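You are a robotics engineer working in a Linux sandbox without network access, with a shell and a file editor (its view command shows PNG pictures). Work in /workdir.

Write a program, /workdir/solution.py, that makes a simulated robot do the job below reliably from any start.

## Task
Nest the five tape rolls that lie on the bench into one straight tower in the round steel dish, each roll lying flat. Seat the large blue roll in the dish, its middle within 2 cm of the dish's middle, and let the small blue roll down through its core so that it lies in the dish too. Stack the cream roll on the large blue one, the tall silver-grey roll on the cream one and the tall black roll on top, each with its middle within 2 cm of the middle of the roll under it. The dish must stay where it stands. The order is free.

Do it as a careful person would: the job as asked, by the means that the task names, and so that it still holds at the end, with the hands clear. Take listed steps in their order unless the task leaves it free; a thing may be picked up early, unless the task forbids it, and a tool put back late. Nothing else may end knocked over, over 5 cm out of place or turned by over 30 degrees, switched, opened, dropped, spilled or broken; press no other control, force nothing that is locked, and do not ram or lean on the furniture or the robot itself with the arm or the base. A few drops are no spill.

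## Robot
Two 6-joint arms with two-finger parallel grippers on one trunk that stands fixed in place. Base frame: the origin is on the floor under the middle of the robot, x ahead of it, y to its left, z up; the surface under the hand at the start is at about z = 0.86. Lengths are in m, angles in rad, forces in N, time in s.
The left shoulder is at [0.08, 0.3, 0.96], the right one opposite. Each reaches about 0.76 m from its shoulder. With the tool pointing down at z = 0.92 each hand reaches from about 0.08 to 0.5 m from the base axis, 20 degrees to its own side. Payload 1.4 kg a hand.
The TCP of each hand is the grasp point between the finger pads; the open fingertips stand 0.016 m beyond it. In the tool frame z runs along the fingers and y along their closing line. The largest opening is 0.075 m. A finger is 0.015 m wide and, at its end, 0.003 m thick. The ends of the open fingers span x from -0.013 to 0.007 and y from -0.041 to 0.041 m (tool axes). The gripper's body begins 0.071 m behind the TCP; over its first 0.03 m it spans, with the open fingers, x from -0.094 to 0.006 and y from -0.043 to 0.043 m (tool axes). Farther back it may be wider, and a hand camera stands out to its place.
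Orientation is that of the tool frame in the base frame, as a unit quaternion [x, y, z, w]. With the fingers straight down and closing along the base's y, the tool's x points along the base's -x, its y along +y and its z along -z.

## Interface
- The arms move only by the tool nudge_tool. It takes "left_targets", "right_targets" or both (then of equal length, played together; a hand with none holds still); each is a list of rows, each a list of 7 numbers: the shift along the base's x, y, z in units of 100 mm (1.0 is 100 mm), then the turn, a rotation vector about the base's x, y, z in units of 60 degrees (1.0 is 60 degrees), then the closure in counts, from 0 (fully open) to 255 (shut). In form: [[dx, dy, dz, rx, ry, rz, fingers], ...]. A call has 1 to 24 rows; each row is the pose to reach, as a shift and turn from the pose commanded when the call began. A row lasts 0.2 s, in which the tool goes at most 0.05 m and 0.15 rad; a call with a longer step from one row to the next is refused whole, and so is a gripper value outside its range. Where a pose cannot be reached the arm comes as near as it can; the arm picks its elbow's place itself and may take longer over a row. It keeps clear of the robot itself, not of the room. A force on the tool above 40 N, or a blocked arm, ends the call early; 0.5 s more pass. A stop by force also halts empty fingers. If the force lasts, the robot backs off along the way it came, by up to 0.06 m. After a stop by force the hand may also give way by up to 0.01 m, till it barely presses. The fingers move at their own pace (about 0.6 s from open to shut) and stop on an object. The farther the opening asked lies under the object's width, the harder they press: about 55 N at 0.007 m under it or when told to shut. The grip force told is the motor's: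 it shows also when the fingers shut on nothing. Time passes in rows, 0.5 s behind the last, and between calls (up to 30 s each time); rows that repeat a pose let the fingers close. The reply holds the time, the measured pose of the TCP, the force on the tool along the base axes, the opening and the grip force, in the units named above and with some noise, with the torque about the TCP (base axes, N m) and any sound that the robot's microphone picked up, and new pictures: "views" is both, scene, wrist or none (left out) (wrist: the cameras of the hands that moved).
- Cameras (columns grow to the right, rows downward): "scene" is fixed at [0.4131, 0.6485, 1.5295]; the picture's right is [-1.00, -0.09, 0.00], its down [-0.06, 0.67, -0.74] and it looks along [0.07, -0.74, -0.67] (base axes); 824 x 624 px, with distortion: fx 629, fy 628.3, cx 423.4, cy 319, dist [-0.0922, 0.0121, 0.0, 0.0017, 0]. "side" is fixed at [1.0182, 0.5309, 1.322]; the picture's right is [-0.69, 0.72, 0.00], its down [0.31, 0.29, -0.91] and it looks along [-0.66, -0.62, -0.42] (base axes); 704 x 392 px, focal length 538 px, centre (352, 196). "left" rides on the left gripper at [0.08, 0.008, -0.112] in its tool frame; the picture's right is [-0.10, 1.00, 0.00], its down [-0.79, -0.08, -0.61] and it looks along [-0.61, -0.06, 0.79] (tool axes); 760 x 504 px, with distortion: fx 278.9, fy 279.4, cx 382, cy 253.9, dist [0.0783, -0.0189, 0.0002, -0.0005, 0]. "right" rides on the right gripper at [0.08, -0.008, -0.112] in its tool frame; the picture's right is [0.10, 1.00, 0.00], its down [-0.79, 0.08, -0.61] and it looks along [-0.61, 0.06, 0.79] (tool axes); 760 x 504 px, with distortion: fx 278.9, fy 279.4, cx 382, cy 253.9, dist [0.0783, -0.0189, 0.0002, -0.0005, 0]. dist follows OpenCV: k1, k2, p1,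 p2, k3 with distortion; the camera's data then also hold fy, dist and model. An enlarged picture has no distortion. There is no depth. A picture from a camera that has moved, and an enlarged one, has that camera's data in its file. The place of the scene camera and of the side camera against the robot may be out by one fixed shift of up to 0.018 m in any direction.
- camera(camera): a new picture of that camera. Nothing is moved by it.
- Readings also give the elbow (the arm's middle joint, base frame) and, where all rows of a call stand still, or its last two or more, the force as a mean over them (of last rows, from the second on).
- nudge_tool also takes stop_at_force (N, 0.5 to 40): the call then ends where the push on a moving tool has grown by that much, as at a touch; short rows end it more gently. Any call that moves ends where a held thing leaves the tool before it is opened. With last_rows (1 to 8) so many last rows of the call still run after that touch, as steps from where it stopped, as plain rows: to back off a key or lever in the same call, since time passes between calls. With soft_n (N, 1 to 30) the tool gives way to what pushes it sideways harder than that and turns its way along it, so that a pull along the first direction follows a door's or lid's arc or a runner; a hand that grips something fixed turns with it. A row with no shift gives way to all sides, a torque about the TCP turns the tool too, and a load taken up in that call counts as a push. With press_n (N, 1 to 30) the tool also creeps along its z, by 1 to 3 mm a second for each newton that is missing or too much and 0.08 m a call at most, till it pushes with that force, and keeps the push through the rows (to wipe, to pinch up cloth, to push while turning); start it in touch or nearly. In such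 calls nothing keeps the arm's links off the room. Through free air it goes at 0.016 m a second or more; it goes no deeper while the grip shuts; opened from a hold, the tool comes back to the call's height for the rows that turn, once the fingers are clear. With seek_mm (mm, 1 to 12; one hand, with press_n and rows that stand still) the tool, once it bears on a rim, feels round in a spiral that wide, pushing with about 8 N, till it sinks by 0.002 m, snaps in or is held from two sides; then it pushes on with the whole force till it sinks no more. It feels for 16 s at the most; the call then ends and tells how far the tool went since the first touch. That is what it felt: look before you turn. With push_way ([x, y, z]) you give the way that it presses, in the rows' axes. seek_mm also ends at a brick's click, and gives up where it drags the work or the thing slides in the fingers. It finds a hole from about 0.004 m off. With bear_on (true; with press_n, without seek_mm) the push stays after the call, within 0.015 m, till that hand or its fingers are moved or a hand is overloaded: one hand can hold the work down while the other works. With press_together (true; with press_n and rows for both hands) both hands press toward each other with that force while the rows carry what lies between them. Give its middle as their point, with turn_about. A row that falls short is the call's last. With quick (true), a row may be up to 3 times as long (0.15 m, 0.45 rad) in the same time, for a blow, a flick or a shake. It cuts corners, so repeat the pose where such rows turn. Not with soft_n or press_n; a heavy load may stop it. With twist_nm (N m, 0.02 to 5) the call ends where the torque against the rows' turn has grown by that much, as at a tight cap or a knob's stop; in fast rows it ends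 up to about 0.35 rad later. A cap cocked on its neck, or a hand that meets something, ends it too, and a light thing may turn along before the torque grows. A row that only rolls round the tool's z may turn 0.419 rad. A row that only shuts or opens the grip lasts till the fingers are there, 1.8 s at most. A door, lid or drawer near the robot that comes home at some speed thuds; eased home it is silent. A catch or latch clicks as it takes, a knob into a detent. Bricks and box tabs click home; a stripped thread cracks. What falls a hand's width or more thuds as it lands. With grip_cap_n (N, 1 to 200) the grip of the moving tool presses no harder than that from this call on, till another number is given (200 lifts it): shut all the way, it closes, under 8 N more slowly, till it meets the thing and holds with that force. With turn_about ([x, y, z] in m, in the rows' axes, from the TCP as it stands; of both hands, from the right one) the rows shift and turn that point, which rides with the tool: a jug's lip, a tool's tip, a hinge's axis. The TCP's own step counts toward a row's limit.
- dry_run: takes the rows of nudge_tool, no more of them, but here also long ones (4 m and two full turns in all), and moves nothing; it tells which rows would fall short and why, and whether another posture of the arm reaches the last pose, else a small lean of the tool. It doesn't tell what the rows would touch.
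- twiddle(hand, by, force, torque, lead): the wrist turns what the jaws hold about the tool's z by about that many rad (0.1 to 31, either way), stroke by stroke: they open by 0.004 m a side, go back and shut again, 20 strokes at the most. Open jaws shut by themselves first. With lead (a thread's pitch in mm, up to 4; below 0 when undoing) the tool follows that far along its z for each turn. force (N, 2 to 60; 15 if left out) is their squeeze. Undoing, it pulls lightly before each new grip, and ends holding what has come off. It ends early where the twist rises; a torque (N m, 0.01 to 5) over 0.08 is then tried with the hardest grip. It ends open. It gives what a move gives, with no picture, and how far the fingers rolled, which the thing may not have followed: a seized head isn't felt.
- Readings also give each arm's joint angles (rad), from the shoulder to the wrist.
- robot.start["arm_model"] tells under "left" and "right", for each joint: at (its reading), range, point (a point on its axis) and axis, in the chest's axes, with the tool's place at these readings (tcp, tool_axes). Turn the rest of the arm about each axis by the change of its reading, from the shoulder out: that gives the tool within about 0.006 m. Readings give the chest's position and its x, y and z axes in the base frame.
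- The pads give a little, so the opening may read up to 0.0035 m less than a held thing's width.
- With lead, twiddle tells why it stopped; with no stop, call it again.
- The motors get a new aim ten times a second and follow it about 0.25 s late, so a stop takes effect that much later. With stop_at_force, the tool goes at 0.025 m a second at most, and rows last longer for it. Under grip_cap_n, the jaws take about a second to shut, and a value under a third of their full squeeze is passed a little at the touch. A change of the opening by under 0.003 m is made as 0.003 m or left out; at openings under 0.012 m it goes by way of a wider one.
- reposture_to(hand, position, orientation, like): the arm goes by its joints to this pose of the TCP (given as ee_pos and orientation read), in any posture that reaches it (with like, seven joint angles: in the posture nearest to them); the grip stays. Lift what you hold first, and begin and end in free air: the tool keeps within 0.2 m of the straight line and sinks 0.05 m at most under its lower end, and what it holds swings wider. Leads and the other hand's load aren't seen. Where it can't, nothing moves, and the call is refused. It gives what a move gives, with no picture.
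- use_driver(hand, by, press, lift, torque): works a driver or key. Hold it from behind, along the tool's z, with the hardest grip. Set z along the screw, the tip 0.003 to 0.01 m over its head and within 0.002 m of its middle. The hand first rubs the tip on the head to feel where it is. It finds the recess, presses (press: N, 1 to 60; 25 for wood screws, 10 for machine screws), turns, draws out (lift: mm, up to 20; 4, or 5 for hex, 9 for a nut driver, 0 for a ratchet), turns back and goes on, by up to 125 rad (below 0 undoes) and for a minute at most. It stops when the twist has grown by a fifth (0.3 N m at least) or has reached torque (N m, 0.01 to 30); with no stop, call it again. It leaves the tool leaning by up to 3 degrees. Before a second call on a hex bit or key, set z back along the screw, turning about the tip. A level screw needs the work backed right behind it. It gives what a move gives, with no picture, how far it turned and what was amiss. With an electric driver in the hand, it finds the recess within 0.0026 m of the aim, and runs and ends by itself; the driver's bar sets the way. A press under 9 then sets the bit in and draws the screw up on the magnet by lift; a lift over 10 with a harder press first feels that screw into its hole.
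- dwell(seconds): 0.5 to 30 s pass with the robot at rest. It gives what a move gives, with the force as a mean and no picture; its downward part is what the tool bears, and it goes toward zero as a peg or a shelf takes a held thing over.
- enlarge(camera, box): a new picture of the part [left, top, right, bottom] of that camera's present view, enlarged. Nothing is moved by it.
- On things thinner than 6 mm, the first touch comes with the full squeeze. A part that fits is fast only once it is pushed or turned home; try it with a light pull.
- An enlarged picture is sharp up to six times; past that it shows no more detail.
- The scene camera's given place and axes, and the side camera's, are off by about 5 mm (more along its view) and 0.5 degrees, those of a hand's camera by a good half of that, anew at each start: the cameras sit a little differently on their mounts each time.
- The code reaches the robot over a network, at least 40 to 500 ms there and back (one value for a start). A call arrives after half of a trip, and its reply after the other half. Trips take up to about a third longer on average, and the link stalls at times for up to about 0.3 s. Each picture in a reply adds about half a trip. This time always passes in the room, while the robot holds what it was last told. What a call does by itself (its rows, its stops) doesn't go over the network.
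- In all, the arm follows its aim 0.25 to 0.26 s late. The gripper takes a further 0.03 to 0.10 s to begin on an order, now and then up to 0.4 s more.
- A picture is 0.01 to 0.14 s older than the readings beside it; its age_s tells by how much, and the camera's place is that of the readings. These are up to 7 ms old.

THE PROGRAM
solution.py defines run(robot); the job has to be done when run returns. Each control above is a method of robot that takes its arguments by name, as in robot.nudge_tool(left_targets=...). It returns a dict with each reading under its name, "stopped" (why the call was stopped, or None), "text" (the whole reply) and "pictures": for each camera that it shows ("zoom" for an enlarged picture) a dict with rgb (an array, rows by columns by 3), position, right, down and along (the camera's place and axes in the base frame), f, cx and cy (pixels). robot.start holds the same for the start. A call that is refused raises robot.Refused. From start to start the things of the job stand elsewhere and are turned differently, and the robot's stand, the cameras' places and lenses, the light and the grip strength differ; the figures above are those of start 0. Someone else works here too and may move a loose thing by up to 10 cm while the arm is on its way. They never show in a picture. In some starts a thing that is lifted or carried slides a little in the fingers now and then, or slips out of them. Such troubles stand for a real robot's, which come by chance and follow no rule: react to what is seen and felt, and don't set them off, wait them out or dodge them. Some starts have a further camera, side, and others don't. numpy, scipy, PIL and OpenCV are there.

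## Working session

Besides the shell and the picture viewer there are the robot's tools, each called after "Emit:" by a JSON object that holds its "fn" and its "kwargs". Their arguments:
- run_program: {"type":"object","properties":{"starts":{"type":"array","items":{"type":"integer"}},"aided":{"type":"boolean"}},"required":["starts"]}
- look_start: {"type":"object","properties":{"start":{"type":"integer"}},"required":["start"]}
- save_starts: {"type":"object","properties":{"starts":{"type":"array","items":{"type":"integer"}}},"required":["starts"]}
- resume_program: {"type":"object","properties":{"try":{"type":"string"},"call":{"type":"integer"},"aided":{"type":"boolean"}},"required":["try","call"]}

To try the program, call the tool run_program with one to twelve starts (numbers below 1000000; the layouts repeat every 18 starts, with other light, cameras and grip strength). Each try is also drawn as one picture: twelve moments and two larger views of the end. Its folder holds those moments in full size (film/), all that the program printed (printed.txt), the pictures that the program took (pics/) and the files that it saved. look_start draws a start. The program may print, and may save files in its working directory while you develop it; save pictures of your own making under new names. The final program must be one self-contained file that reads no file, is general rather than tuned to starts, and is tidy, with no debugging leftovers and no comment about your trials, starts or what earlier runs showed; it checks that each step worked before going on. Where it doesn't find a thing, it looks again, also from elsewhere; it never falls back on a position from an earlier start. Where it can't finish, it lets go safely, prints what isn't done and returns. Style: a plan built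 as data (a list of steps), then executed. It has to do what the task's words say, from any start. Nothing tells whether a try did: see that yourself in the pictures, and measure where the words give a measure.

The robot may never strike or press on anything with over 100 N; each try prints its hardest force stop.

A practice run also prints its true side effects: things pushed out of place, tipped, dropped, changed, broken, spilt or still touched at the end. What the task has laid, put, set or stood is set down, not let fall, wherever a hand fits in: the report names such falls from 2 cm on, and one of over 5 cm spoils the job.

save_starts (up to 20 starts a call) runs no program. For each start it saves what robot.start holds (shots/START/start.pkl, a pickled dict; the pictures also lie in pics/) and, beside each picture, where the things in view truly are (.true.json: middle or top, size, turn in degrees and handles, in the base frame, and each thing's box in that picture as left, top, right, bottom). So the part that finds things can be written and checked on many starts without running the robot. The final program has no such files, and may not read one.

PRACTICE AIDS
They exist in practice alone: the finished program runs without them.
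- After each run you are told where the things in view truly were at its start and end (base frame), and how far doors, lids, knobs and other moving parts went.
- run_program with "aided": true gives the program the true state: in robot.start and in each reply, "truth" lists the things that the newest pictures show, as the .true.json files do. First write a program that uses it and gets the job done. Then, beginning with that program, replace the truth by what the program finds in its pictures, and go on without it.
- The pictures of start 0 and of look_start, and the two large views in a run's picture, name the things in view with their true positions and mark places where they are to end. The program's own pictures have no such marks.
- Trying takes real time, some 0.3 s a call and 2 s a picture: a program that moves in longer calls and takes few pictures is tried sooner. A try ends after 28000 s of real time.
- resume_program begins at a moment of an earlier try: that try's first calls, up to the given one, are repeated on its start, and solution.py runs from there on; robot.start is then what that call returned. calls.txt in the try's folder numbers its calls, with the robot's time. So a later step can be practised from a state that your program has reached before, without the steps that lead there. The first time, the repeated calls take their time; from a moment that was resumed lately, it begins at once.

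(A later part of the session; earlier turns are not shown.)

Emit:
{"fn": "run_program", "kwargs": {"starts": [5,8,9,11,12,13], "aided": true}}

```text
start 5: the program ran to its end; ended at 326 s after 162 calls; force stops 0; side effects: none; picture: runs/012_start5/film.png
truly, at the start (base frame, m): masking tape middle [0.456, -0.261, 0.872], turned -126.0 degrees; screw dish middle [0.539, 0.015, 0.881], turned -5.0 degrees; insulating tape middle [0.642, -0.148, 0.869], turned -50.0 degrees; masking tape middle [0.513, 0.173, 0.872], turned 1.0 degrees; duct tape middle [0.531, 0.319, 0.884], turned -12.0 degrees; duct tape middle [0.52, -0.422, 0.884], turned -177.0 degrees; sponge middle [0.71, 0.33, 0.876]; wire basket middle [0.535, 0.59, 0.897], turned -90.0 degrees; drip tray middle [0.535, 0.59, 0.868], turned -90.0 degrees; drive pulley middle [0.7, 0.135, 0.867], turned -90.0 degrees; brass gear middle [0.73, 0.19, 0.866], turned -90.0 degrees; bath start key middle [0.698, 0.515, 0.901], slid to -0.0 (shut 0.0, open 0.002); nylon pinion middle [0.76, 0.125, 0.866], turned -90.0 degrees; stripped tape transport middle [0.715, 0.05, 0.868], turned -87.0 degrees; bath timer middle [0.692, 0.61, 0.895], turned to 0.0 degrees (shut -45.0, open 45.0); 3 x 10 mm flange screw middle [0.735, -0.173, 0.863], turned 41.0 degrees
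truly, at the end (base frame, m): masking tape middle [0.541, 0.016, 0.886], turned -85.0 degrees; screw dish middle [0.539, 0.015, 0.881], turned -5.0 degrees; insulating tape middle [0.542, 0.011, 0.883], turned -40.0 degrees; masking tape middle [0.539, 0.015, 0.911], turned -27.0 degrees; duct tape middle [0.54, 0.015, 0.948], turned -43.0 degrees; duct tape middle [0.543, 0.018, 0.996], turned -131.0 degrees; wire basket middle [0.535, 0.59, 0.897], turned -90.0 degrees; drip tray middle [0.535, 0.59, 0.868], turned -90.0 degrees
truly, parts that move: bath start key slides from 0 (shut) to 2 (open) mm: -0 at the start, -0 to -0 on the way, -0 at the end; bath timer turns from -45 (shut) to 45 (open) degrees: 0 at the start, 0 to 0 on the way, 0 at the end; joint cross turns from -40 (shut) to 40 (open) degrees: -30.9 at the start, -30.9 to -30.9 on the way, -30.9 at the end; joint yoke turns from -40 (shut) to 40 (open) degrees: 2.2 at the start, 2.2 to 2.2 on the way, 2.2 at the end; bath lid turns from 0 (shut) to 100 (open) degrees: -0 at the start, -0 to -0 on the way, -0 at the end; input selector turns from -55 (shut) to 55 (open) degrees: -55 at the start, -55 to -55 on the way, -55 at the end; volume knob turns from -135 (shut) to 135 (open) degrees: -135 at the start, -135 to -135 on the way, -135 at the end
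Setback: the black roll has slid out of sight.
The tower stands in the dish.

start 8: the program ran to its end; ended at 291 s after 133 calls; force stops 0; side effects: none; picture: runs/012_start8/film.png
truly, at the start (base frame, m): masking tape middle [0.455, -0.183, 0.872], turned -180.0 degrees; screw dish middle [0.513, -0.001, 0.881], turned -47.0 degrees; insulating tape middle [0.623, -0.195, 0.869], turned -124.0 degrees; masking tape middle [0.468, 0.207, 0.872], turned -175.0 degrees; duct tape middle [0.503, 0.357, 0.884], turned 23.0 degrees; duct tape middle [0.642, -0.431, 0.884], turned 85.0 degrees; sponge middle [0.71, 0.33, 0.876]; wire basket middle [0.535, 0.59, 0.897], turned -90.0 degrees; drip tray middle [0.535, 0.59, 0.868], turned -90.0 degrees; drive pulley middle [0.7, 0.135, 0.867], turned -90.0 degrees; brass gear middle [0.73, 0.19, 0.866], turned -90.0 degrees; 3 x 10 mm flange screw middle [0.735, -0.173, 0.863], turned 41.0 degrees; 3 x 8 mm tapping screw middle [0.717, -0.134, 0.862], turned 15.0 degrees; push rivet middle [0.724, -0.144, 0.863], turned -37.0 degrees; 3 x 8 mm tapping screw middle [0.702, -0.105, 0.862], turned -12.0 degrees; 3 x 8 mm flange screw middle [0.724, -0.132, 0.863], turned 158.0 degrees
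truly, at the end (base frame, m): masking tape middle [0.512, 0.003, 0.886], turned -166.0 degrees; screw dish middle [0.513, -0.001, 0.881], turned -47.0 degrees; insulating tape middle [0.513, 0.001, 0.883], turned -103.0 degrees; masking tape middle [0.512, 0.0, 0.911], turned 154.0 degrees; duct tape middle [0.511, -0.001, 0.948], turned -5.0 degrees; duct tape middle [0.507, -0.003, 0.996], turned 141.0 degrees; wire basket middle [0.535, 0.59, 0.897], turned -90.0 degrees; drip tray middle [0.535, 0.59, 0.868], turned -90.0 degrees
truly, parts that move: bath start key slides from 0 (shut) to 2 (open) mm: -0 at the start, -0 to -0 on the way, -0 at the end; bath timer turns from -45 (shut) to 45 (open) degrees: 0 at the start, 0 to 0 on the way, 0 at the end; bath lid turns from 0 (shut) to 100 (open) degrees: -0 at the start, -0 to -0 on the way, -0 at the end; input selector turns from -55 (shut) to 55 (open) degrees: -55 at the start, -55 to -55 on the way, -55 at the end; test key slides from 0 (shut) to 2 (open) mm: -0 at the start, -0 to -0 on the way, -0 at the end; outer nylon roller turns from 0 (shut) to 360 (open) degrees: 0 at the start, 0 to 0 on the way, 0 at the end
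The tower stands in the dish.

start 9: the program ran to its end; ended at 266 s after 133 calls; force stops 0; side effects: none; picture: runs/012_start9/film.png
truly, at the start (base frame, m): masking tape middle [0.395, -0.149, 0.872], turned 174.0 degrees; screw dish middle [0.495, 0.034, 0.881], turned 86.0 degrees; insulating tape middle [0.546, -0.22, 0.869], turned 146.0 degrees; masking tape middle [0.473, 0.23, 0.872], turned -89.0 degrees; duct tape middle [0.48, 0.38, 0.884], turned 127.0 degrees; duct tape middle [0.597, -0.354, 0.884], turned 59.0 degrees; push rivet middle [0.674, -0.094, 0.863], turned -37.0 degrees; 3 x 8 mm tapping screw middle [0.667, -0.084, 0.862], turned 15.0 degrees; 2.5 x 4 mm tapping screw middle [0.674, -0.09, 0.863], turned -90.0 degrees; 2.5 x 4 mm tapping screw middle [0.681, -0.099, 0.863], turned -90.0 degrees; 3 x 8 mm flange screw middle [0.674, -0.082, 0.863], turned 158.0 degrees; input selector middle [0.675, -0.52, 0.891], turned to -55.0 degrees (shut -55.0, open 55.0); 3 x 8 mm tapping screw middle [0.652, -0.055, 0.862], turned -12.0 degrees; thin panel nut middle [0.689, -0.098, 0.861], turned -72.0 degrees; 3 x 4 mm tapping screw middle [0.672, -0.071, 0.863], turned -90.0 degrees; 2.5 x 8 mm tapping screw middle [0.686, -0.09, 0.863], turned -49.0 degrees
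truly, at the end (base frame, m): masking tape middle [0.497, 0.029, 0.886], turned -176.0 degrees; screw dish middle [0.495, 0.034, 0.881], turned 86.0 degrees; insulating tape middle [0.493, 0.034, 0.883], turned 177.0 degrees; masking tape middle [0.499, 0.027, 0.911], turned -105.0 degrees; duct tape middle [0.501, 0.026, 0.948], turned 103.0 degrees; duct tape middle [0.501, 0.028, 0.996], turned 99.0 degrees; felt oil applicator middle [0.43, -0.66, 0.886], turned -90.0 degrees; drive pulley middle [0.65, 0.185, 0.867], turned -90.0 degrees; sponge middle [0.66, 0.38, 0.876]; wire basket middle [0.485, 0.64, 0.897], turned -90.0 degrees; drip tray middle [0.485, 0.64, 0.868], turned -90.0 degrees; brass gear middle [0.68, 0.24, 0.866], turned -90.0 degrees
truly, parts that move: input selector turns from -55 (shut) to 55 (open) degrees: -55 at the start, -55 to -55 on the way, -55 at the end; bath start key slides from 0 (shut) to 2 (open) mm: -0 at the start, -0 to -0 on the way, -0 at the end; bath timer turns from -45 (shut) to 45 (open) degrees: 0 at the start, 0 to 0 on the way, 0 at the end; bath lid turns from 0 (shut) to 100 (open) degrees: -0 at the start, -0 to -0 on the way, -0 at the end; outer nylon roller turns from 0 (shut) to 360 (open) degrees: 0 at the start, 0 to 0 on the way, 0 at the end; test key slides from 0 (shut) to 2 (open) mm: -0 at the start, -0 to -0 on the way, -0 at the end
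The tower stands in the dish.

start 11: the program ran to its end; ended at 312 s after 146 calls; force stops 0; side effects: none; picture: runs/012_start11/film.png
truly, at the start (base frame, m): masking tape middle [0.476, -0.229, 0.872], turned -84.0 degrees; screw dish middle [0.529, -0.044, 0.881], turned -158.0 degrees; insulating tape middle [0.667, -0.257, 0.869], turned 119.0 degrees; masking tape middle [0.455, 0.174, 0.872], turned -118.0 degrees; duct tape middle [0.61, 0.28, 0.884], turned -90.0 degrees; duct tape middle [0.587, -0.385, 0.884], turned 104.0 degrees; sponge middle [0.71, 0.33, 0.876]; wire basket middle [0.535, 0.59, 0.897], turned -90.0 degrees; drip tray middle [0.535, 0.59, 0.868], turned -90.0 degrees; drive pulley middle [0.7, 0.135, 0.867], turned -90.0 degrees; brass gear middle [0.73, 0.19, 0.866], turned -90.0 degrees; 3 x 10 mm flange screw middle [0.735, -0.173, 0.863], turned 41.0 degrees; 3 x 8 mm tapping screw middle [0.717, -0.134, 0.862], turned 15.0 degrees; 3 x 8 mm tapping screw middle [0.702, -0.105, 0.862], turned -12.0 degrees; push rivet middle [0.724, -0.144, 0.863], turned -37.0 degrees; 3 x 8 mm flange screw middle [0.724, -0.132, 0.863], turned 158.0 degrees
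truly, at the end (base frame, m): masking tape middle [0.53, -0.043, 0.886], turned -61.0 degrees; screw dish middle [0.529, -0.044, 0.881], turned -158.0 degrees; insulating tape middle [0.527, -0.038, 0.883], turned 150.0 degrees; masking tape middle [0.533, -0.045, 0.911], turned -139.0 degrees; duct tape middle [0.536, -0.047, 0.948], turned -132.0 degrees; duct tape middle [0.533, -0.046, 0.996], turned 156.0 degrees; wire basket middle [0.535, 0.59, 0.897], turned -90.0 degrees; drip tray middle [0.535, 0.59, 0.868], turned -90.0 degrees
truly, parts that move: bath start key slides from 0 (shut) to 2 (open) mm: -0 at the start, -0 to -0 on the way, -0 at the end
Setback: the large blue roll isn't where it was.
The tower stands in the dish.

start 12: the program ran to its end; ended at 325 s after 154 calls; force stops 0; side effects: none; picture: runs/012_start12/film.png
truly, at the start (base frame, m): masking tape middle [0.471, -0.117, 0.872], turned -9.0 degrees; screw dish middle [0.422, 0.072, 0.881], turned -99.0 degrees; insulating tape middle [0.62, -0.166, 0.869], turned 57.0 degrees; masking tape middle [0.419, 0.242, 0.872], turned -78.0 degrees; duct tape middle [0.508, 0.453, 0.884], turned 146.0 degrees; duct tape middle [0.581, -0.288, 0.884], turned -84.0 degrees; sponge middle [0.66, 0.38, 0.876]; drive pulley middle [0.65, 0.185, 0.867], turned -90.0 degrees; brass gear middle [0.68, 0.24, 0.866], turned -90.0 degrees; stripped tape transport middle [0.665, 0.1, 0.868], turned -87.0 degrees; nylon pinion middle [0.71, 0.175, 0.866], turned -90.0 degrees; wire basket middle [0.485, 0.64, 0.897], turned -90.0 degrees; drip tray middle [0.485, 0.64, 0.868], turned -90.0 degrees; bath start key middle [0.648, 0.565, 0.901], slid to -0.0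 (shut 0.0, open 0.002); felt oil applicator middle [0.43, -0.66, 0.886], turned -90.0 degrees; 3 x 6 mm tapping screw middle [0.658, 0.014, 0.862], turned -98.0 degrees
truly, at the end (base frame, m): masking tape middle [0.419, 0.075, 0.886], turned 3.0 degrees; screw dish middle [0.422, 0.072, 0.881], turned -99.0 degrees; insulating tape middle [0.42, 0.073, 0.883], turned 93.0 degrees; masking tape middle [0.416, 0.076, 0.911], turned -75.0 degrees; duct tape middle [0.42, 0.075, 0.948], turned 103.0 degrees; duct tape middle [0.421, 0.076, 0.996], turned -13.0 degrees; felt oil applicator middle [0.43, -0.66, 0.886], turned -90.0 degrees; drive pulley middle [0.65, 0.185, 0.867], turned -90.0 degrees; sponge middle [0.66, 0.38, 0.876]; wire basket middle [0.485, 0.64, 0.897], turned -90.0 degrees; brass gear middle [0.68, 0.24, 0.866], turned -90.0 degrees; drip tray middle [0.485, 0.64, 0.868], turned -90.0 degrees
truly, parts that move: bath start key slides from 0 (shut) to 2 (open) mm: -0 at the start, -0 to -0 on the way, -0 at the end; input selector turns from -55 (shut) to 55 (open) degrees: -55 at the start, -55 to -55 on the way, -55 at the end; bath timer turns from -45 (shut) to 45 (open) degrees: 0 at the start, 0 to 0 on the way, 0 at the end; bath lid turns from 0 (shut) to 100 (open) degrees: -0 at the start, -0 to -0 on the way, -0 at the end
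Setback: the right arm was stopped: stopped in row 6 (right hand): the held thing left the tool; the commanded pose is now the measured one.
The tower stands in the dish.

start 13: the program ran to its end; ended at 311 s after 142 calls; force stops 0; side effects: none; picture: runs/012_start13/film.png
truly, at the start (base frame, m): masking tape middle [0.459, -0.126, 0.872], turned -86.0 degrees; screw dish middle [0.411, 0.07, 0.881], turned -3.0 degrees; insulating tape middle [0.594, -0.195, 0.869], turned -72.0 degrees; masking tape middle [0.36, 0.24, 0.872], turned 8.0 degrees; duct tape middle [0.438, 0.394, 0.884], turned 157.0 degrees; duct tape middle [0.565, -0.37, 0.884], turned 169.0 degrees; sponge middle [0.61, 0.38, 0.876]; brass gear middle [0.63, 0.24, 0.866], turned -90.0 degrees; drive pulley middle [0.6, 0.185, 0.867], turned -90.0 degrees; nylon pinion middle [0.66, 0.175, 0.866], turned -90.0 degrees; stripped tape transport middle [0.615, 0.1, 0.868], turned -87.0 degrees; push rivet middle [0.624, -0.094, 0.863], turned -37.0 degrees; 2.5 x 4 mm tapping screw middle [0.631, -0.099, 0.863], turned -90.0 degrees; 3 x 8 mm tapping screw middle [0.617, -0.084, 0.862], turned 15.0 degrees; 2.5 x 4 mm tapping screw middle [0.624, -0.09, 0.863], turned -90.0 degrees; 2.5 x 4 mm tapping screw middle [0.629, -0.094, 0.863], turned -91.0 degrees
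truly, at the end (base frame, m): masking tape middle [0.409, 0.072, 0.886], turned -63.0 degrees; screw dish middle [0.411, 0.07, 0.881], turned -3.0 degrees; insulating tape middle [0.412, 0.07, 0.883], turned -27.0 degrees; masking tape middle [0.411, 0.069, 0.911], turned -1.0 degrees; duct tape middle [0.409, 0.073, 0.948], turned 111.0 degrees; duct tape middle [0.403, 0.078, 0.996], turned -157.0 degrees; sponge middle [0.61, 0.38, 0.876]; drive pulley middle [0.6, 0.185, 0.867], turned -90.0 degrees; wire basket middle [0.435, 0.64, 0.897], turned -90.0 degrees; drip tray middle [0.435, 0.64, 0.868], turned -90.0 degrees; brass gear middle [0.63, 0.24, 0.866], turned -90.0 degrees; felt oil applicator middle [0.38, -0.66, 0.886], turned -90.0 degrees; stripped tape transport middle [0.615, 0.1, 0.868], turned -87.0 degrees; nylon pinion middle [0.66, 0.175, 0.866], turned -90.0 degrees
truly, parts that move: input selector turns from -55 (shut) to 55 (open) degrees: -55 at the start, -55 to -55 on the way, -55 at the end; bath start key slides from 0 (shut) to 2 (open) mm: -0 at the start, -0 to -0 on the way, -0 at the end; bath timer turns from -45 (shut) to 45 (open) degrees: 0 at the start, 0 to 0 on the way, 0 at the end; bath lid turns from 0 (shut) to 100 (open) degrees: -0 at the start, -0 to -0 on the way, -0 at the end; volume knob turns from -135 (shut) to 135 (open) degrees: -135 at the start, -135 to -135 on the way, -135 at the end; test key slides from 0 (shut) to 2 (open) mm: -0 at the start, -0 to -0 on the way, -0 at the end
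Setback: the small blue roll isn't where it was.
The tower stands in the dish.
```

```bash
cd /workdir; python3 dev/dig.py '012_*' | cut -c1-500
```

```text
012_start11 
  11 large r30: NO#9(take large e0.00 c0.0 m-0.0) !!15 the large blue roll isn't where it was NO#13(surv large e0.00 c0.0 m-0.0) 
  25 large r30: [down 6 calls] drop3 t1 
  51 small r45: [down 7 calls] drop2 t2 
  78 cream l40: [down 4 calls] drop3 t1 
  102 silve l45: [down 5 calls] drop2 t1 
  126 black r40: [down 4 calls] drop2 t1
012_start12 
  11 large r30: OK#15(let_ dish e0.71 c1.0 m1.5) [down 10 calls] drop1 t0 
  42 small r35: [down 5 calls] drop1 t0 
  69 cream l30: [down 5 calls] drop1 t1 
  95 silve l30: [down 5 calls] drop2 t1 
  117 black r35: !!126 the right arm was stopped: stopped in row 6 (right hand): the held thi 
  133 black r35: OK#97(put silve e0.85 c0.3 m2.6) [down 4 calls] drop4 t1
012_start13 
  11 large r30: OK#7(take dish e0.71 c1.0 m1.6) [down 6 calls] drop3 t2 
  38 small r30: NO#25(pick small e0.00 c0.0 m-0.0) !!40 the small blue roll isn't where it was NO#31(surv small e0.00 c0.0 m-0.0) 
  49 small r30: [down 6 calls] drop2 t0 
  77 cream l30: [down 5 calls] drop1 t0 
  99 silve l30: [down 5 calls] drop1 t0 
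  120 black r30: [down 4 calls] drop18 t1
012_start5 
  11 large r35: OK#15(let_ dish e0.68 c1.0 m0.9) [down 7 calls] drop1 t1 
  39 small r45: OK#32(pick small e0.70 c0.9 m2.4) [down 7 calls] drop1 t1 
  68 cream l35: [down 4 calls] drop1 t0 
  92 silve l40: [down 4 calls] drop1 t0 
  115 black r50: NO#84(pick black e0.57 c1.0 m0.8) NO#85(pick black e0.00 c0.0 m-0.0) NO#86(put black e0.54 c1.0 m0.6) NO#87(put black e0.00 c0.0 m-0.0) !!124 the black roll has slid out of sight NO#88(put_ black e0.54 c1.0 m0.6) NO#89(put_ black e0.00 c0.0 m-0.0) NO#90(let_ black e0.55 c1.0 m0.6) NO#91(let_ black e0.00 c0.0 m-0.0) NO#92(let_ black e0.53 c1.0 m0.5) NO#93(let_ black e0.00 c0.0 m-0.0) NO#94(let_ black e0.55 c1.0 m0.7) NO#95(let_ black e0.00 c0.0 m-0.0) NO#96(let_ black e0.54 c1.0 
  141 black r50: NO#113(pick black e0.00 c0.0 m-0.0) OK#114(put black e0.68 c1.0 m2.0) NO#115(put black e0.00 c0.0 m-0.0) OK#117(let_ black e0.67 c1.0 m2.0) NO#118(let_ black e0.00 c0.0 m-0.0) NO#122(let_ black e0.00 c0.0 m-0.0) NO#124(let_ black e0.00 c0.0 m-0.0) [down 5 calls] drop2 t1
012_start8 
  11 large r30: jump#15(dish -2 -6 -0) [down 7 calls] drop3 t2 
  38 small r30: [down 7 calls] drop1 t1 
  65 cream l30: [down 6 calls] drop3 t1 
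  90 silve l35: [down 4 calls] drop2 t1 
  111 black r45: NO#85(pick black e0.58 c1.0 m1.8) [down 5 calls] drop2 t1
012_start9 
  11 large l30: [down 7 calls] drop1 t1 
  39 small r30: [down 6 calls] drop2 t1 
  67 cream l30: [down 4 calls] drop1 t0 
  88 silve l30: [down 4 calls] drop1 t0 
  109 black r45: [down 5 calls] drop2 t1 OK#90(surv dish* e0.91 c0.6 m1.1)
```

```bash
cd /workdir && wc -l dev/p*.py && cat dev/p1_vision.py
```

```text
  485 dev/p1_vision.py
  154 dev/p2_arm.py
  471 dev/p3_job.py
   87 dev/p4_debug.py
 1197 total
"""Nest five tape rolls into one tower in the steel dish.

Things are found by fitting their known circles to the edges in a picture: first
in the fixed cameras, then from close by in the camera of the working hand.  A
roll is pinched by its wall, with the tool pitched forward as far as the reach
demands, and is steered onto its seat by what the hand camera sees of both.
"""
from contextlib import suppress
from copy import copy
from dataclasses import dataclass, replace
from functools import cache
from itertools import combinations, product

import cv2
import numpy as np
from scipy.spatial.transform import Rotation as Rot

UP = np.array([0.0, 0.0, 1.0])
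BENCH_Z = 0.86
WORK_AREA = ((0.28, 0.82), (-0.62, 0.62))


# ------------------------------------------------------------------ the things

@dataclass(frozen=True)
class Shape:
    """A roll or the dish.  Colours are ranges relative to the bench's colour."""
    name: str
    radius: float
    height: float
    bore: float             # inner radius, at the bottom
    light: tuple
    warmth: tuple
    core: float = 0.0       # outer radius of a roll's cardboard core
    pinch: float = 0.0      # how deep the fingers take a roll's wall
    sag: float = 0.0        # how much lower the arm hangs with the roll than without
    flare: float = 0.0      # how much the inner radius grows up to the rim
    foot: float = 0.0       # height of the dish's floor over the bench
    sunk: bool = False      # a roll whose side is hidden in the dish, or the dish with its floor hidden

    @property
    def wall(self):
        return self.radius - self.bore


DISH = Shape("dish", 0.075, 0.029, 0.0635, (-1.5, 0.5), (-0.85, -0.45), flare=0.006, foot=0.013)
BLUE = Shape("large blue roll", 0.056, 0.025, 0.038, (-2.0, 0.3), (-2.2, -1.05), 0.041, 0.016)
SMALL = Shape("small blue roll", 0.031, 0.019, 0.0173, (-2.0, 0.3), (-2.2, -1.05), 0.0204, 0.012)
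CREAM = Shape("cream roll", 0.056, 0.025, 0.038, (-0.3, 0.8), (-0.66, -0.45), 0.041, 0.016)
GREY = Shape("silver-grey roll", 0.0575, 0.048, 0.038, (-0.3, 0.8), (-0.85, -0.6), 0.041, 0.023, 0.015)
BLACK = Shape("black roll", 0.0575, 0.048, 0.038, (-2.0, -0.25), (-0.95, -0.5), 0.041, 0.023, 0.015)
THINGS = (DISH, BLUE, SMALL, CREAM, GREY, BLACK)


@dataclass(frozen=True)
class Step:
    """Put a roll on its base, or down inside it onto the dish's floor."""
    roll: Shape
    base: Shape
    inside: bool = False


PLAN = [
    Step(BLUE, DISH, inside=True),
    Step(SMALL, BLUE, inside=True),
    Step(CREAM, BLUE),
    Step(GREY, CREAM),
    Step(BLACK, GREY),
]


class Trouble(Exception):
    """Something didn't go as expected; the step has to be tried afresh."""


# -------------------------------------------------------------------- geometry

def unit(v):
    return v / np.maximum(np.linalg.norm(v, axis=-1, keepdims=True), 1e-9)


def across(v):
    """Length of the level part of a vector."""
    return np.hypot(v[..., 0], v[..., 1])


def turn_onto(a, b):
    """The smallest rotation that takes direction a to direction b."""
    hinge = np.cross(a, b)
    return Rot.from_rotvec(unit(hinge) * np.arctan2(np.linalg.norm(hinge), a @ b))


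def spokes(axes, count):
    """Unit vectors evenly round an axis, or round each of many."""
    axes = axes[..., None, :]
    first = unit(np.cross(axes, [0.6, 0.77, 0.2]))
    angles = np.linspace(0, 2 * np.pi, count, endpoint=False)[:, None]
    return np.cos(angles) * first + np.sin(angles) * np.cross(axes, first)


@dataclass(frozen=True)
class Place:
    """Where a round thing is: the middle of its top, and its axis."""
    top: np.ndarray
    axis: np.ndarray

    @property
    def tilt(self):
        return np.arccos(min(abs(self.axis[2]), 1.0))

    def shifted(self, shift):
        return Place(self.top + shift, self.axis)

    def rims(self, shape):
        """Points round the upper and the lower outer edge."""
        rim = self.top + shape.radius * spokes(self.axis, 24)
        return np.vstack([rim, rim - shape.height * self.axis])


@dataclass(frozen=True)
class Pose:
    """A pose of the tool."""
    position: np.ndarray
    rotation: Rot

    def shifted(self, shift):
        return Pose(self.position + shift, self.rotation)

    def points(self, local):
        return self.position + self.rotation.apply(local)

    def to_base(self, place):
        return Place(self.points(place.top), self.rotation.apply(place.axis))

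    def to_tool(self, place):
        back = self.rotation.inv()
        return Place(back.apply(place.top - self.position), back.apply(place.axis))

    def towards(self, other, share):
        turn = (other.rotation * self.rotation.inv()).as_rotvec()
        return Pose(self.position + share * (other.position - self.position),
                    Rot.from_rotvec(share * turn) * self.rotation)


def pointing(heading, pitch):
    """The tool pitched from straight down toward a heading, its jaws closing level."""
    return Rot.from_euler("ZY", [heading, np.pi - pitch])


def slab(z, xs, ys):
    return [(x, y, z) for x in xs for y in ys]


def hand_parts(gap):
    """Corners of the convex parts of a hand, in the tool frame."""
    parts = []
    for side in (-1, 1):
        face = side * gap / 2
        tip = slab(0.016, (-0.007, 0.006), (face, face + side * 0.003))
        neck = slab(-0.014, (-0.033, 0.006), (face, face + side * 0.008))
        root = slab(-0.062, (-0.09, 0.006), (face, face + side * 0.029))
        parts += [tip + neck, neck + root]
    for near, far, xs, half in ((-0.062, -0.1, (-0.094, 0.006), max(0.047, gap / 2 + 0.029)),
                                (-0.1, -0.16, (-0.075, -0.013), 0.032)):
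        parts.append(slab(near, xs, (-half, half)) + slab(far, xs, (-half, half)))
    return [np.array(part) for part in parts]


def hand_points(gap):
    """Points all over a hand with its camera and wrist, in the tool frame."""
    shares = np.linspace(0, 1, 5)[:, None, None]
    edges = [(part[:4] + shares * (part[4:] - part[:4])).reshape(-1, 3) for part in hand_parts(gap)]
    camera = slab(-0.105, (0.07, 0.088), (-0.02, 0.02)) + slab(-0.125, (0.03, 0.1), (-0.02, 0.02))
    wrist = slab(-0.2, (-0.12, -0.01), (-0.04, 0.04)) + slab(-0.27, (-0.08, 0.0), (-0.04, 0.04))
    return np.vstack(edges + [camera, wrist])


def clearances(points, places):
    """How near the points come to the bench and to the wall of each of the things."""
    nearest = [points[:, 2].min() - BENCH_Z]
    for shape, place in places.items():
        height = (points - place.top) @ place.axis
        radius = np.linalg.norm(points - place.top - height[:, None] * place.axis, axis=1)
        inner = shape.bore + shape.flare * np.clip(1 + height / shape.height, 0, 1)
        beside = np.maximum(inner - radius, radius - shape.radius)
        beyond = np.maximum(height, -height - shape.height - shape.foot)
        nearest.append(np.maximum(beside, beyond).min())
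    return np.array(nearest)


# ---------------------------------------------------------------------- vision

RIM, CORE, BORE, WALL, FLOOR = range(5)


class View:
    """A picture with its camera, its tones (light, warmth) and its edges."""
    BINS = 8

    def __init__(self, picture, shrink=1, bench=None):
        self.origin = np.array(picture["position"], float)
        self.axes = np.array([picture[k] for k in ("right", "down", "along")], float)
        self.focal = np.array([picture["f"], picture.get("fy", picture["f"])]) / shrink
        self.centre = np.array([picture["cx"], picture["cy"]]) / shrink - 0.5
        self.dist = np.array(picture.get("dist", np.zeros(5)), float)
        rgb = cv2.resize(picture["rgb"].astype(np.float32), None, fx=1 / shrink, fy=1 / shrink,
                         interpolation=cv2.INTER_AREA)
        red, green, blue = cv2.split(np.log(cv2.GaussianBlur(rgb, (0, 0), 0.7) + 20))
        self.tone = cv2.merge([(red + green + blue) / 3, red - blue])
        self.size = np.array(red.shape[::-1])
        self.hidden = np.zeros(red.shape, np.uint8)
        self.bench = self.bench_tone() if bench is None else bench
        self.edge_gaps = self.distances_to_edges()

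    def bench_tone(self):
        tones = self.tone[::4, ::4].reshape(-1, 2)
        warm = tones[tones[:, 1] > np.percentile(tones[:, 1], 97) - 0.25]
        return np.array([np.percentile(warm[:, 0], 65), np.median(warm[:, 1])])

    def distances_to_edges(self):
        """For each of a few directions, how far a pixel is from an edge that runs that way."""
        dx, dy = (cv2.Sobel(self.tone, cv2.CV_32F, *order) * 125 for order in ((1, 0), (0, 1)))
        by_warmth = np.diff(dx ** 2 + dy ** 2)[..., 0] > 0
        dx, dy = (np.where(by_warmth, d[..., 1], d[..., 0]) for d in (dx, dy))
        edges = cv2.Canny(dx.astype(np.int16), dy.astype(np.int16), 18, 36, L2gradient=True) > 0
        way = np.arctan2(dy, dx) / np.pi * self.BINS + self.BINS / 2
        blanks = [~edges | (np.abs((way - k) % self.BINS - self.BINS / 2) > 0.95) for k in range(self.BINS)]
        return np.array([cv2.distanceTransform(b.astype(np.uint8), cv2.DIST_L2, 3) for b in blanks])

    def carry(self, old, new):
        """Move the camera as if it rode on a tool that goes from one pose to another."""
        turn = new.rotation * old.rotation.inv()
        self.origin, self.axes = new.position + turn.apply(self.origin - old.position), turn.apply(self.axes)

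    def project(self, points):
        local = (points - self.origin) @ self.axes.T
        x, y = np.moveaxis(local[..., :2] / np.maximum(local[..., 2:], 1e-3), -1, 0)
        k1, k2, p1, p2, k3 = self.dist
        r2 = np.minimum(x * x + y * y, 3.0)
        gain = 1 + r2 * (k1 + r2 * (k2 + r2 * k3)) + 2 * (p1 * y + p2 * x)
        return np.stack([x * gain + p2 * r2, y * gain + p1 * r2], -1) * self.focal + self.centre

    def pixels(self, uv):
        """Whole columns and rows, and whether the picture has a clear sight of each."""
        inside = ((uv > 2) & (uv < self.size - 3)).all(-1)
        u, v = np.moveaxis(np.rint(np.clip(uv, 0, self.size - 1)).astype(int), -1, 0)
        return u, v, inside & (self.hidden[v, u] == 0)

    def at_height(self, point, z):
        """The point slid along the line of sight to a height."""
        return self.origin + (point - self.origin) * (z - self.origin[2]) / (point - self.origin)[2]

    def tones_along(self, uv, ways, steps):
        u, v = np.moveaxis(uv[:, None] + steps[:, None] * ways[:, None], -1, 0).astype(np.float32)
        return cv2.remap(self.tone, u, v, cv2.INTER_LINEAR, borderMode=cv2.BORDER_REPLICATE)

    def without(self, bodies):
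        """The view with what lies behind some convex bodies masked out."""
        view = copy(self)
        view.hidden = self.hidden.copy()
        for corners in bodies:
            hull = cv2.convexHull(np.clip(self.project(corners), -3000, 3000).astype(np.int32))
            cv2.fillConvexPoly(view.hidden, hull, 1)
            cv2.polylines(view.hidden, [hull], True, 1, 9)
        return view


@dataclass(frozen=True)
class Outline:
    """Samples of a shape's edges, for each of many places."""
    points: np.ndarray
    pixels: np.ndarray
    normals: np.ndarray     # in the picture
    lengths: np.ndarray     # in the picture, of the piece that a sample stands for
    kinds: np.ndarray
    facing: np.ndarray      # whether the shape itself lets the camera see it

    def __getitem__(self, index):
        return Outline(*(values[index] for values in vars(self).values()))


def outline(view, shape, tops, axes, count):
    tops, axes = tops[:, None], axes[:, None]
    rise = ((view.origin - tops) * axes).sum(-1, keepdims=True)
    level = view.origin - tops - rise * axes
    away = np.linalg.norm(level, axis=-1, keepdims=True)
    front = unit(level + 1e-9)
    side = np.cross(axes, front)
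    near = np.arccos(shape.radius / np.maximum(away, shape.radius))
    full = np.linspace(-np.pi, np.pi, count, endpoint=False)[None, :, None]

    def arc(radius, drop, angles, kind, facing):
        radial = radius * (np.cos(angles) * front + np.sin(angles) * side)
        pitch = np.ptp(angles, axis=1, keepdims=True) / max(angles.shape[1] - 1, 1)
        return tops + radial - drop * axes, np.cross(axes, radial) * pitch, kind, facing

    parts = [arc(shape.radius, 0, full, RIM, (rise > 0.04 * away) | (np.abs(full) < near))]
    if shape.core:
        parts += [arc(r, 0, full, kind, rise > 0.12 * away) for r, kind in ((shape.core, CORE), (shape.bore, BORE))]
    elif not shape.sunk:
        share = shape.height / np.maximum(rise + shape.height, shape.height)
        exits = np.abs((1 - share) * shape.bore * np.exp(1j * full) + share * away)
        parts.append(arc(shape.bore, shape.height, full, FLOOR, exits < shape.bore + shape.flare))
    if shape.core and not shape.sunk:
        angles = np.linspace(-0.95, 0.95, count // 2)[None, :, None] * near
        parts.append(arc(shape.radius, shape.height, angles, WALL, near > 0.3))
        drops = np.linspace(0.15, 0.85, max(2, round(count * shape.height / 0.4)))[None, :, None] * shape.height
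        for sign in (-1, 1):
            points = arc(shape.radius, drops, sign * near, WALL, None)[0]
            parts.append((points, sign * axes * shape.height / drops.size, WALL, near > 0.6))
    points = np.concatenate([p for p, _, _, _ in parts], 1)
    pieces = np.concatenate([np.broadcast_to(t, p.shape) for p, t, _, _ in parts], 1)
    kinds = np.concatenate([np.full(p.shape[:2], k) for p, _, k, _ in parts], 1)
    facing = np.concatenate([np.broadcast_to(f[..., 0], p.shape[:2]) for p, _, _, f in parts], 1)
    pixels = view.project(points)
    along = (view.project(points + 0.01 * pieces) - pixels) / 0.01
    return Outline(points, pixels, unit(along)[..., ::-1] * [-1, 1], across(along), kinds, facing)


def colour_match(view, shape, tops, axes):
    """How much of the top face has the shape's colour; full marks where it isn't in sight."""
    ring = tops[:, None] + spokes(axes, 16) * (max(shape.core, shape.bore) + shape.radius) / 2
    u, v, shown = view.pixels(view.project(ring))
    shown &= (unit(view.origin - tops) * axes).sum(-1, keepdims=True) > 0.15
    tone = view.tone[v, u] - view.bench
    low, high = np.array([shape.light, shape.warmth]).T
    miss = np.maximum(np.maximum(low - tone, tone - high), 0) / [0.3, 0.12]
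    return ((np.exp(-0.5 * (miss ** 2).sum(-1)) * shown).sum(1) + 0.5) / (shown.sum(1) + 0.5)


def rough_match(view, shape, tops, axes, slack):
    """How well each of many places explains the picture, edges counting within slack pixels."""
    scores = []
    for k in range(0, len(tops), 2000):
        some = tops[k:k + 2000], axes[k:k + 2000]
        line = outline(view, shape, *some, 24)
        u, v, clear = view.pixels(line.pixels)
        ways = np.rint(np.arctan2(line.normals[..., 1], line.normals[..., 0]) / np.pi * view.BINS).astype(int)
        shown = line.facing & clear
        hits = np.exp(-0.5 * (view.edge_gaps[ways % view.BINS, v, u] / slack) ** 2) * shown
        edges = hits.sum(1) / (0.7 * shown.sum(1) + 0.3 * shown.shape[1])
        scores.append(edges * (0.5 + colour_match(view, shape, *some)))
    return np.concatenate(scores)


def edge_offsets(view, shape, line, reach):
    """How far along its normal each outline point is from a fitting edge, and whether there is one."""
    steps = np.arange(-reach - 1, reach + 1.01, 0.5)
    profile = view.tones_along(line.pixels, line.normals, steps)
    light, warmth = np.moveaxis(profile[:, 2:] - profile[:, :-2], -1, 0)
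    cooler = np.maximum(-warmth, 0)
    strength = np.select([line.kinds[:, None] == CORE, line.kinds[:, None] == BORE],
                         [np.hypot(np.maximum(-light, 0) * (shape.light[0] < -1), cooler),
                          np.hypot(np.maximum(light, 0), cooler * (light > -0.02))],
                         np.hypot(light, warmth))
    steps, middle = steps[2:-2], strength[:, 1:-1]
    peaks = (middle >= strength[:, :-2]) & (middle > strength[:, 2:]) & (middle > 0.015)
    best = (peaks * middle / (middle + 0.06) * np.exp(-(steps / reach) ** 2)).argmax(1)
    rows = np.arange(len(best))
    a, b, c = (strength[rows, best + k] for k in range(3))
    return steps[best] + 0.25 * (a - c) / np.minimum(a - 2 * b + c, -1e-6), peaks[rows, best]


@dataclass(frozen=True)
class Fit:
    place: Place
    edges: float    # share of the outline in sight that lies on edges
    colour: float
    length: float   # of the outline in sight, in radii

    @property
    def merit(self):
        return (self.edges - 0.45) * self.length * (0.5 + self.colour) / 1.5

    @property
    def sure(self):
        return self.edges > 0.67 and self.merit > 0.6


def judge(view, shape, place):
    """How well a shape at a place explains the picture: the tone should change across its outline, not along it."""
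    line = outline(view, shape, place.top[None], place.axis[None], 96)[0]
    line = line[line.facing & view.pixels(line.pixels)[2]]
    if len(line.pixels) < 20:
        return Fit(place, 0.0, 0.0, 0.0)
    over, along = ((np.diff(view.tones_along(line.pixels, way, np.array([-0.5, 0.5])), axis=1) ** 2).sum((1, 2))
                   for way in (line.normals, line.normals[:, ::-1] * [-1, 1]))
    edges = np.average(over / (over + 8 * along + 0.015 ** 2), weights=line.lengths)
    length = line.lengths.sum() * ((place.top - view.origin) @ view.axes[2]) / view.focal[0] / shape.radius
    return Fit(place, edges, colour_match(view, shape, place.top[None], place.axis[None])[0], length)


def refine(view, shape, start, expected, spread, lean):
    """Pull the outline onto the picture's edges, by robust least squares held near what is expected."""
    top, axis = start.top, start.axis
    stiffness = 1 / np.r_[spread * np.ones(3), lean, lean] ** 2
    for reach in (4, 3, 2, 2, 1.5):
        line = outline(view, shape, top[None], axis[None], 96)[0]
        line = line[line.facing & view.pixels(line.pixels)[2]]
        if len(line.pixels) < 20:
            break
        offsets, found = edge_offsets(view, shape, line, reach)
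        hinges = spokes(axis, 4)[:2]
        motions = list(np.eye(3)) + [np.cross(hinge, line.points - top) for hinge in hinges]
        jacobian = np.stack([((view.project(line.points + 1e-5 * motion) - line.pixels) * line.normals).sum(1) / 1e-5
                             for motion in motions], 1)
        pull = np.r_[expected.top - top, hinges @ np.cross(axis, expected.axis)]
        step = np.zeros(5)
        for scale in reach / np.array([1, 2, 3, 3]):
            weights = 0.15 * found / (scale + (offsets - jacobian @ step) ** 2 / scale) ** 2
            step = np.linalg.solve(jacobian.T @ (jacobian * weights[:, None]) + np.diag(stiffness),
                                   jacobian.T @ (weights * offsets) + stiffness * pull)
        top, axis = top + step[:3], Rot.from_rotvec(step[3:] @ hinges).apply(axis)
    return judge(view, shape, Place(top, axis))


def leaders(tops, scores, count, apart, share=1):
    """The best-scoring candidates, with no more than share of them close together."""
    chosen = []
    for k in np.argsort(-scores)[:1000]:
        if len(chosen) < count and (np.linalg.norm(tops[chosen] - tops[k], axis=1) < apart).sum() < share:
            chosen.append(k)
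    return chosen


def clashes(shape, tops, axes, places):
    """Whether a roll at each of many places would run through one of about its size that is known to be there."""
    clash = np.zeros(len(tops), bool)
    for other, place in places.items():
        if abs(other.radius - shape.radius) < 0.01:
            offsets = tops - axes * shape.height / 2 - place.top + place.axis * other.height / 2
            clash |= ((np.abs(offsets @ place.axis) < (shape.height + other.height) / 2 - 0.016)
                      & (np.linalg.norm(np.cross(offsets, place.axis), axis=1) < shape.radius))
    return clash


def locate(view, shape, expected, spread, lean, taken=None):
    """Search for a shape within spread (m) and lean (rad) of where it is expected, but not in places taken."""
    def scores(slack):
        return rough_match(view, shape, tops, axes, slack) * ~clashes(shape, tops, axes, taken or {})

    rng = np.random.default_rng(0)
    count = int(np.clip(4e6 * np.max(spread) ** 2 * max(1, 12 * lean), 300, 60000))
    tops = expected.top + rng.uniform(-1, 1, (count, 3)) * spread
    axes = unit(expected.axis + rng.uniform(-1, 1, (count, 3)) * lean)
    distance = np.linalg.norm(expected.top - view.origin)
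    pixel = distance / view.focal[0]
    for slack in (6, 4, 2.5):
        best = leaders(tops, scores(slack), 30, 0.4 * shape.radius, 10)
        noise = rng.normal(size=(3, len(best), 40, 3)) * (np.arange(40) > 0)[:, None]
        stride = 0.6 * slack * pixel
        depth = min(stride * distance / shape.radius, np.min(spread) / 2)
        sight = unit(tops[best, None] - view.origin)
        tops = (tops[best, None] + stride * noise[0] + depth * noise[1, ..., :1] * sight).reshape(-1, 3)
        axes = unit(axes[best, None] + min(stride / shape.radius, lean / 3) * noise[2]).reshape(-1, 3)
    best = leaders(tops, scores(1.5), 4, 3 * pixel)
    starts = [expected] + [Place(tops[k], axes[k]) for k in best]
    fits = [refine(view, shape, start, expected, spread, lean) for start in starts]
    near = [fit for fit in fits if (np.abs(fit.place.top - expected.top) < 1.5 * spread + 0.004).all()]
    return max(near + [Fit(expected, 0.0, 0.0, 0.0)], key=lambda fit: fit.merit)


def scan_bench(view, shape):
    """The likeliest places of a shape that lies flat anywhere on the bench, the best first."""
    x, y = np.meshgrid(*(np.arange(low, high, 0.006) for low, high in WORK_AREA))
    tops = np.column_stack([x.ravel(), y.ravel(), np.full(x.size, BENCH_Z + shape.foot + shape.height)])
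    axes = np.tile(UP, (len(tops), 1))
    keep = (colour_match(view, shape, tops, axes) > 0.3) & view.pixels(view.project(tops))[2]
    if not keep.any():
        return []
    tops = tops[keep]
    starts = [Place(tops[k], UP) for k in leaders(tops, rough_match(view, shape, tops, axes[keep], 2), 6, 0.02)]
    return sorted((refine(view, shape, start, start, 0.012, 0.02) for start in starts), key=lambda fit: -fit.merit)


def assign(view, shapes, taken):
    """Share out the likely places on the bench among the shapes, so that none overlaps another or one taken."""
    def merit(fits):
        places = [*taken.items(), *((shape, fit.place) for shape, fit in zip(shapes, fits) if fit)]
        clash = any(across(p.top - q.top) < a.radius + b.radius - 0.02 and b not in taken
                    for (a, p), (b, q) in combinations(places, 2))
        return -1 if clash else sum(fit.merit - 0.5 for fit in fits if fit)

    best = max(product(*(scan_bench(view, shape)[:3] + [None] for shape in shapes)), key=merit)
    return {shape: fit.place for shape, fit in zip(shapes, best) if fit}
```

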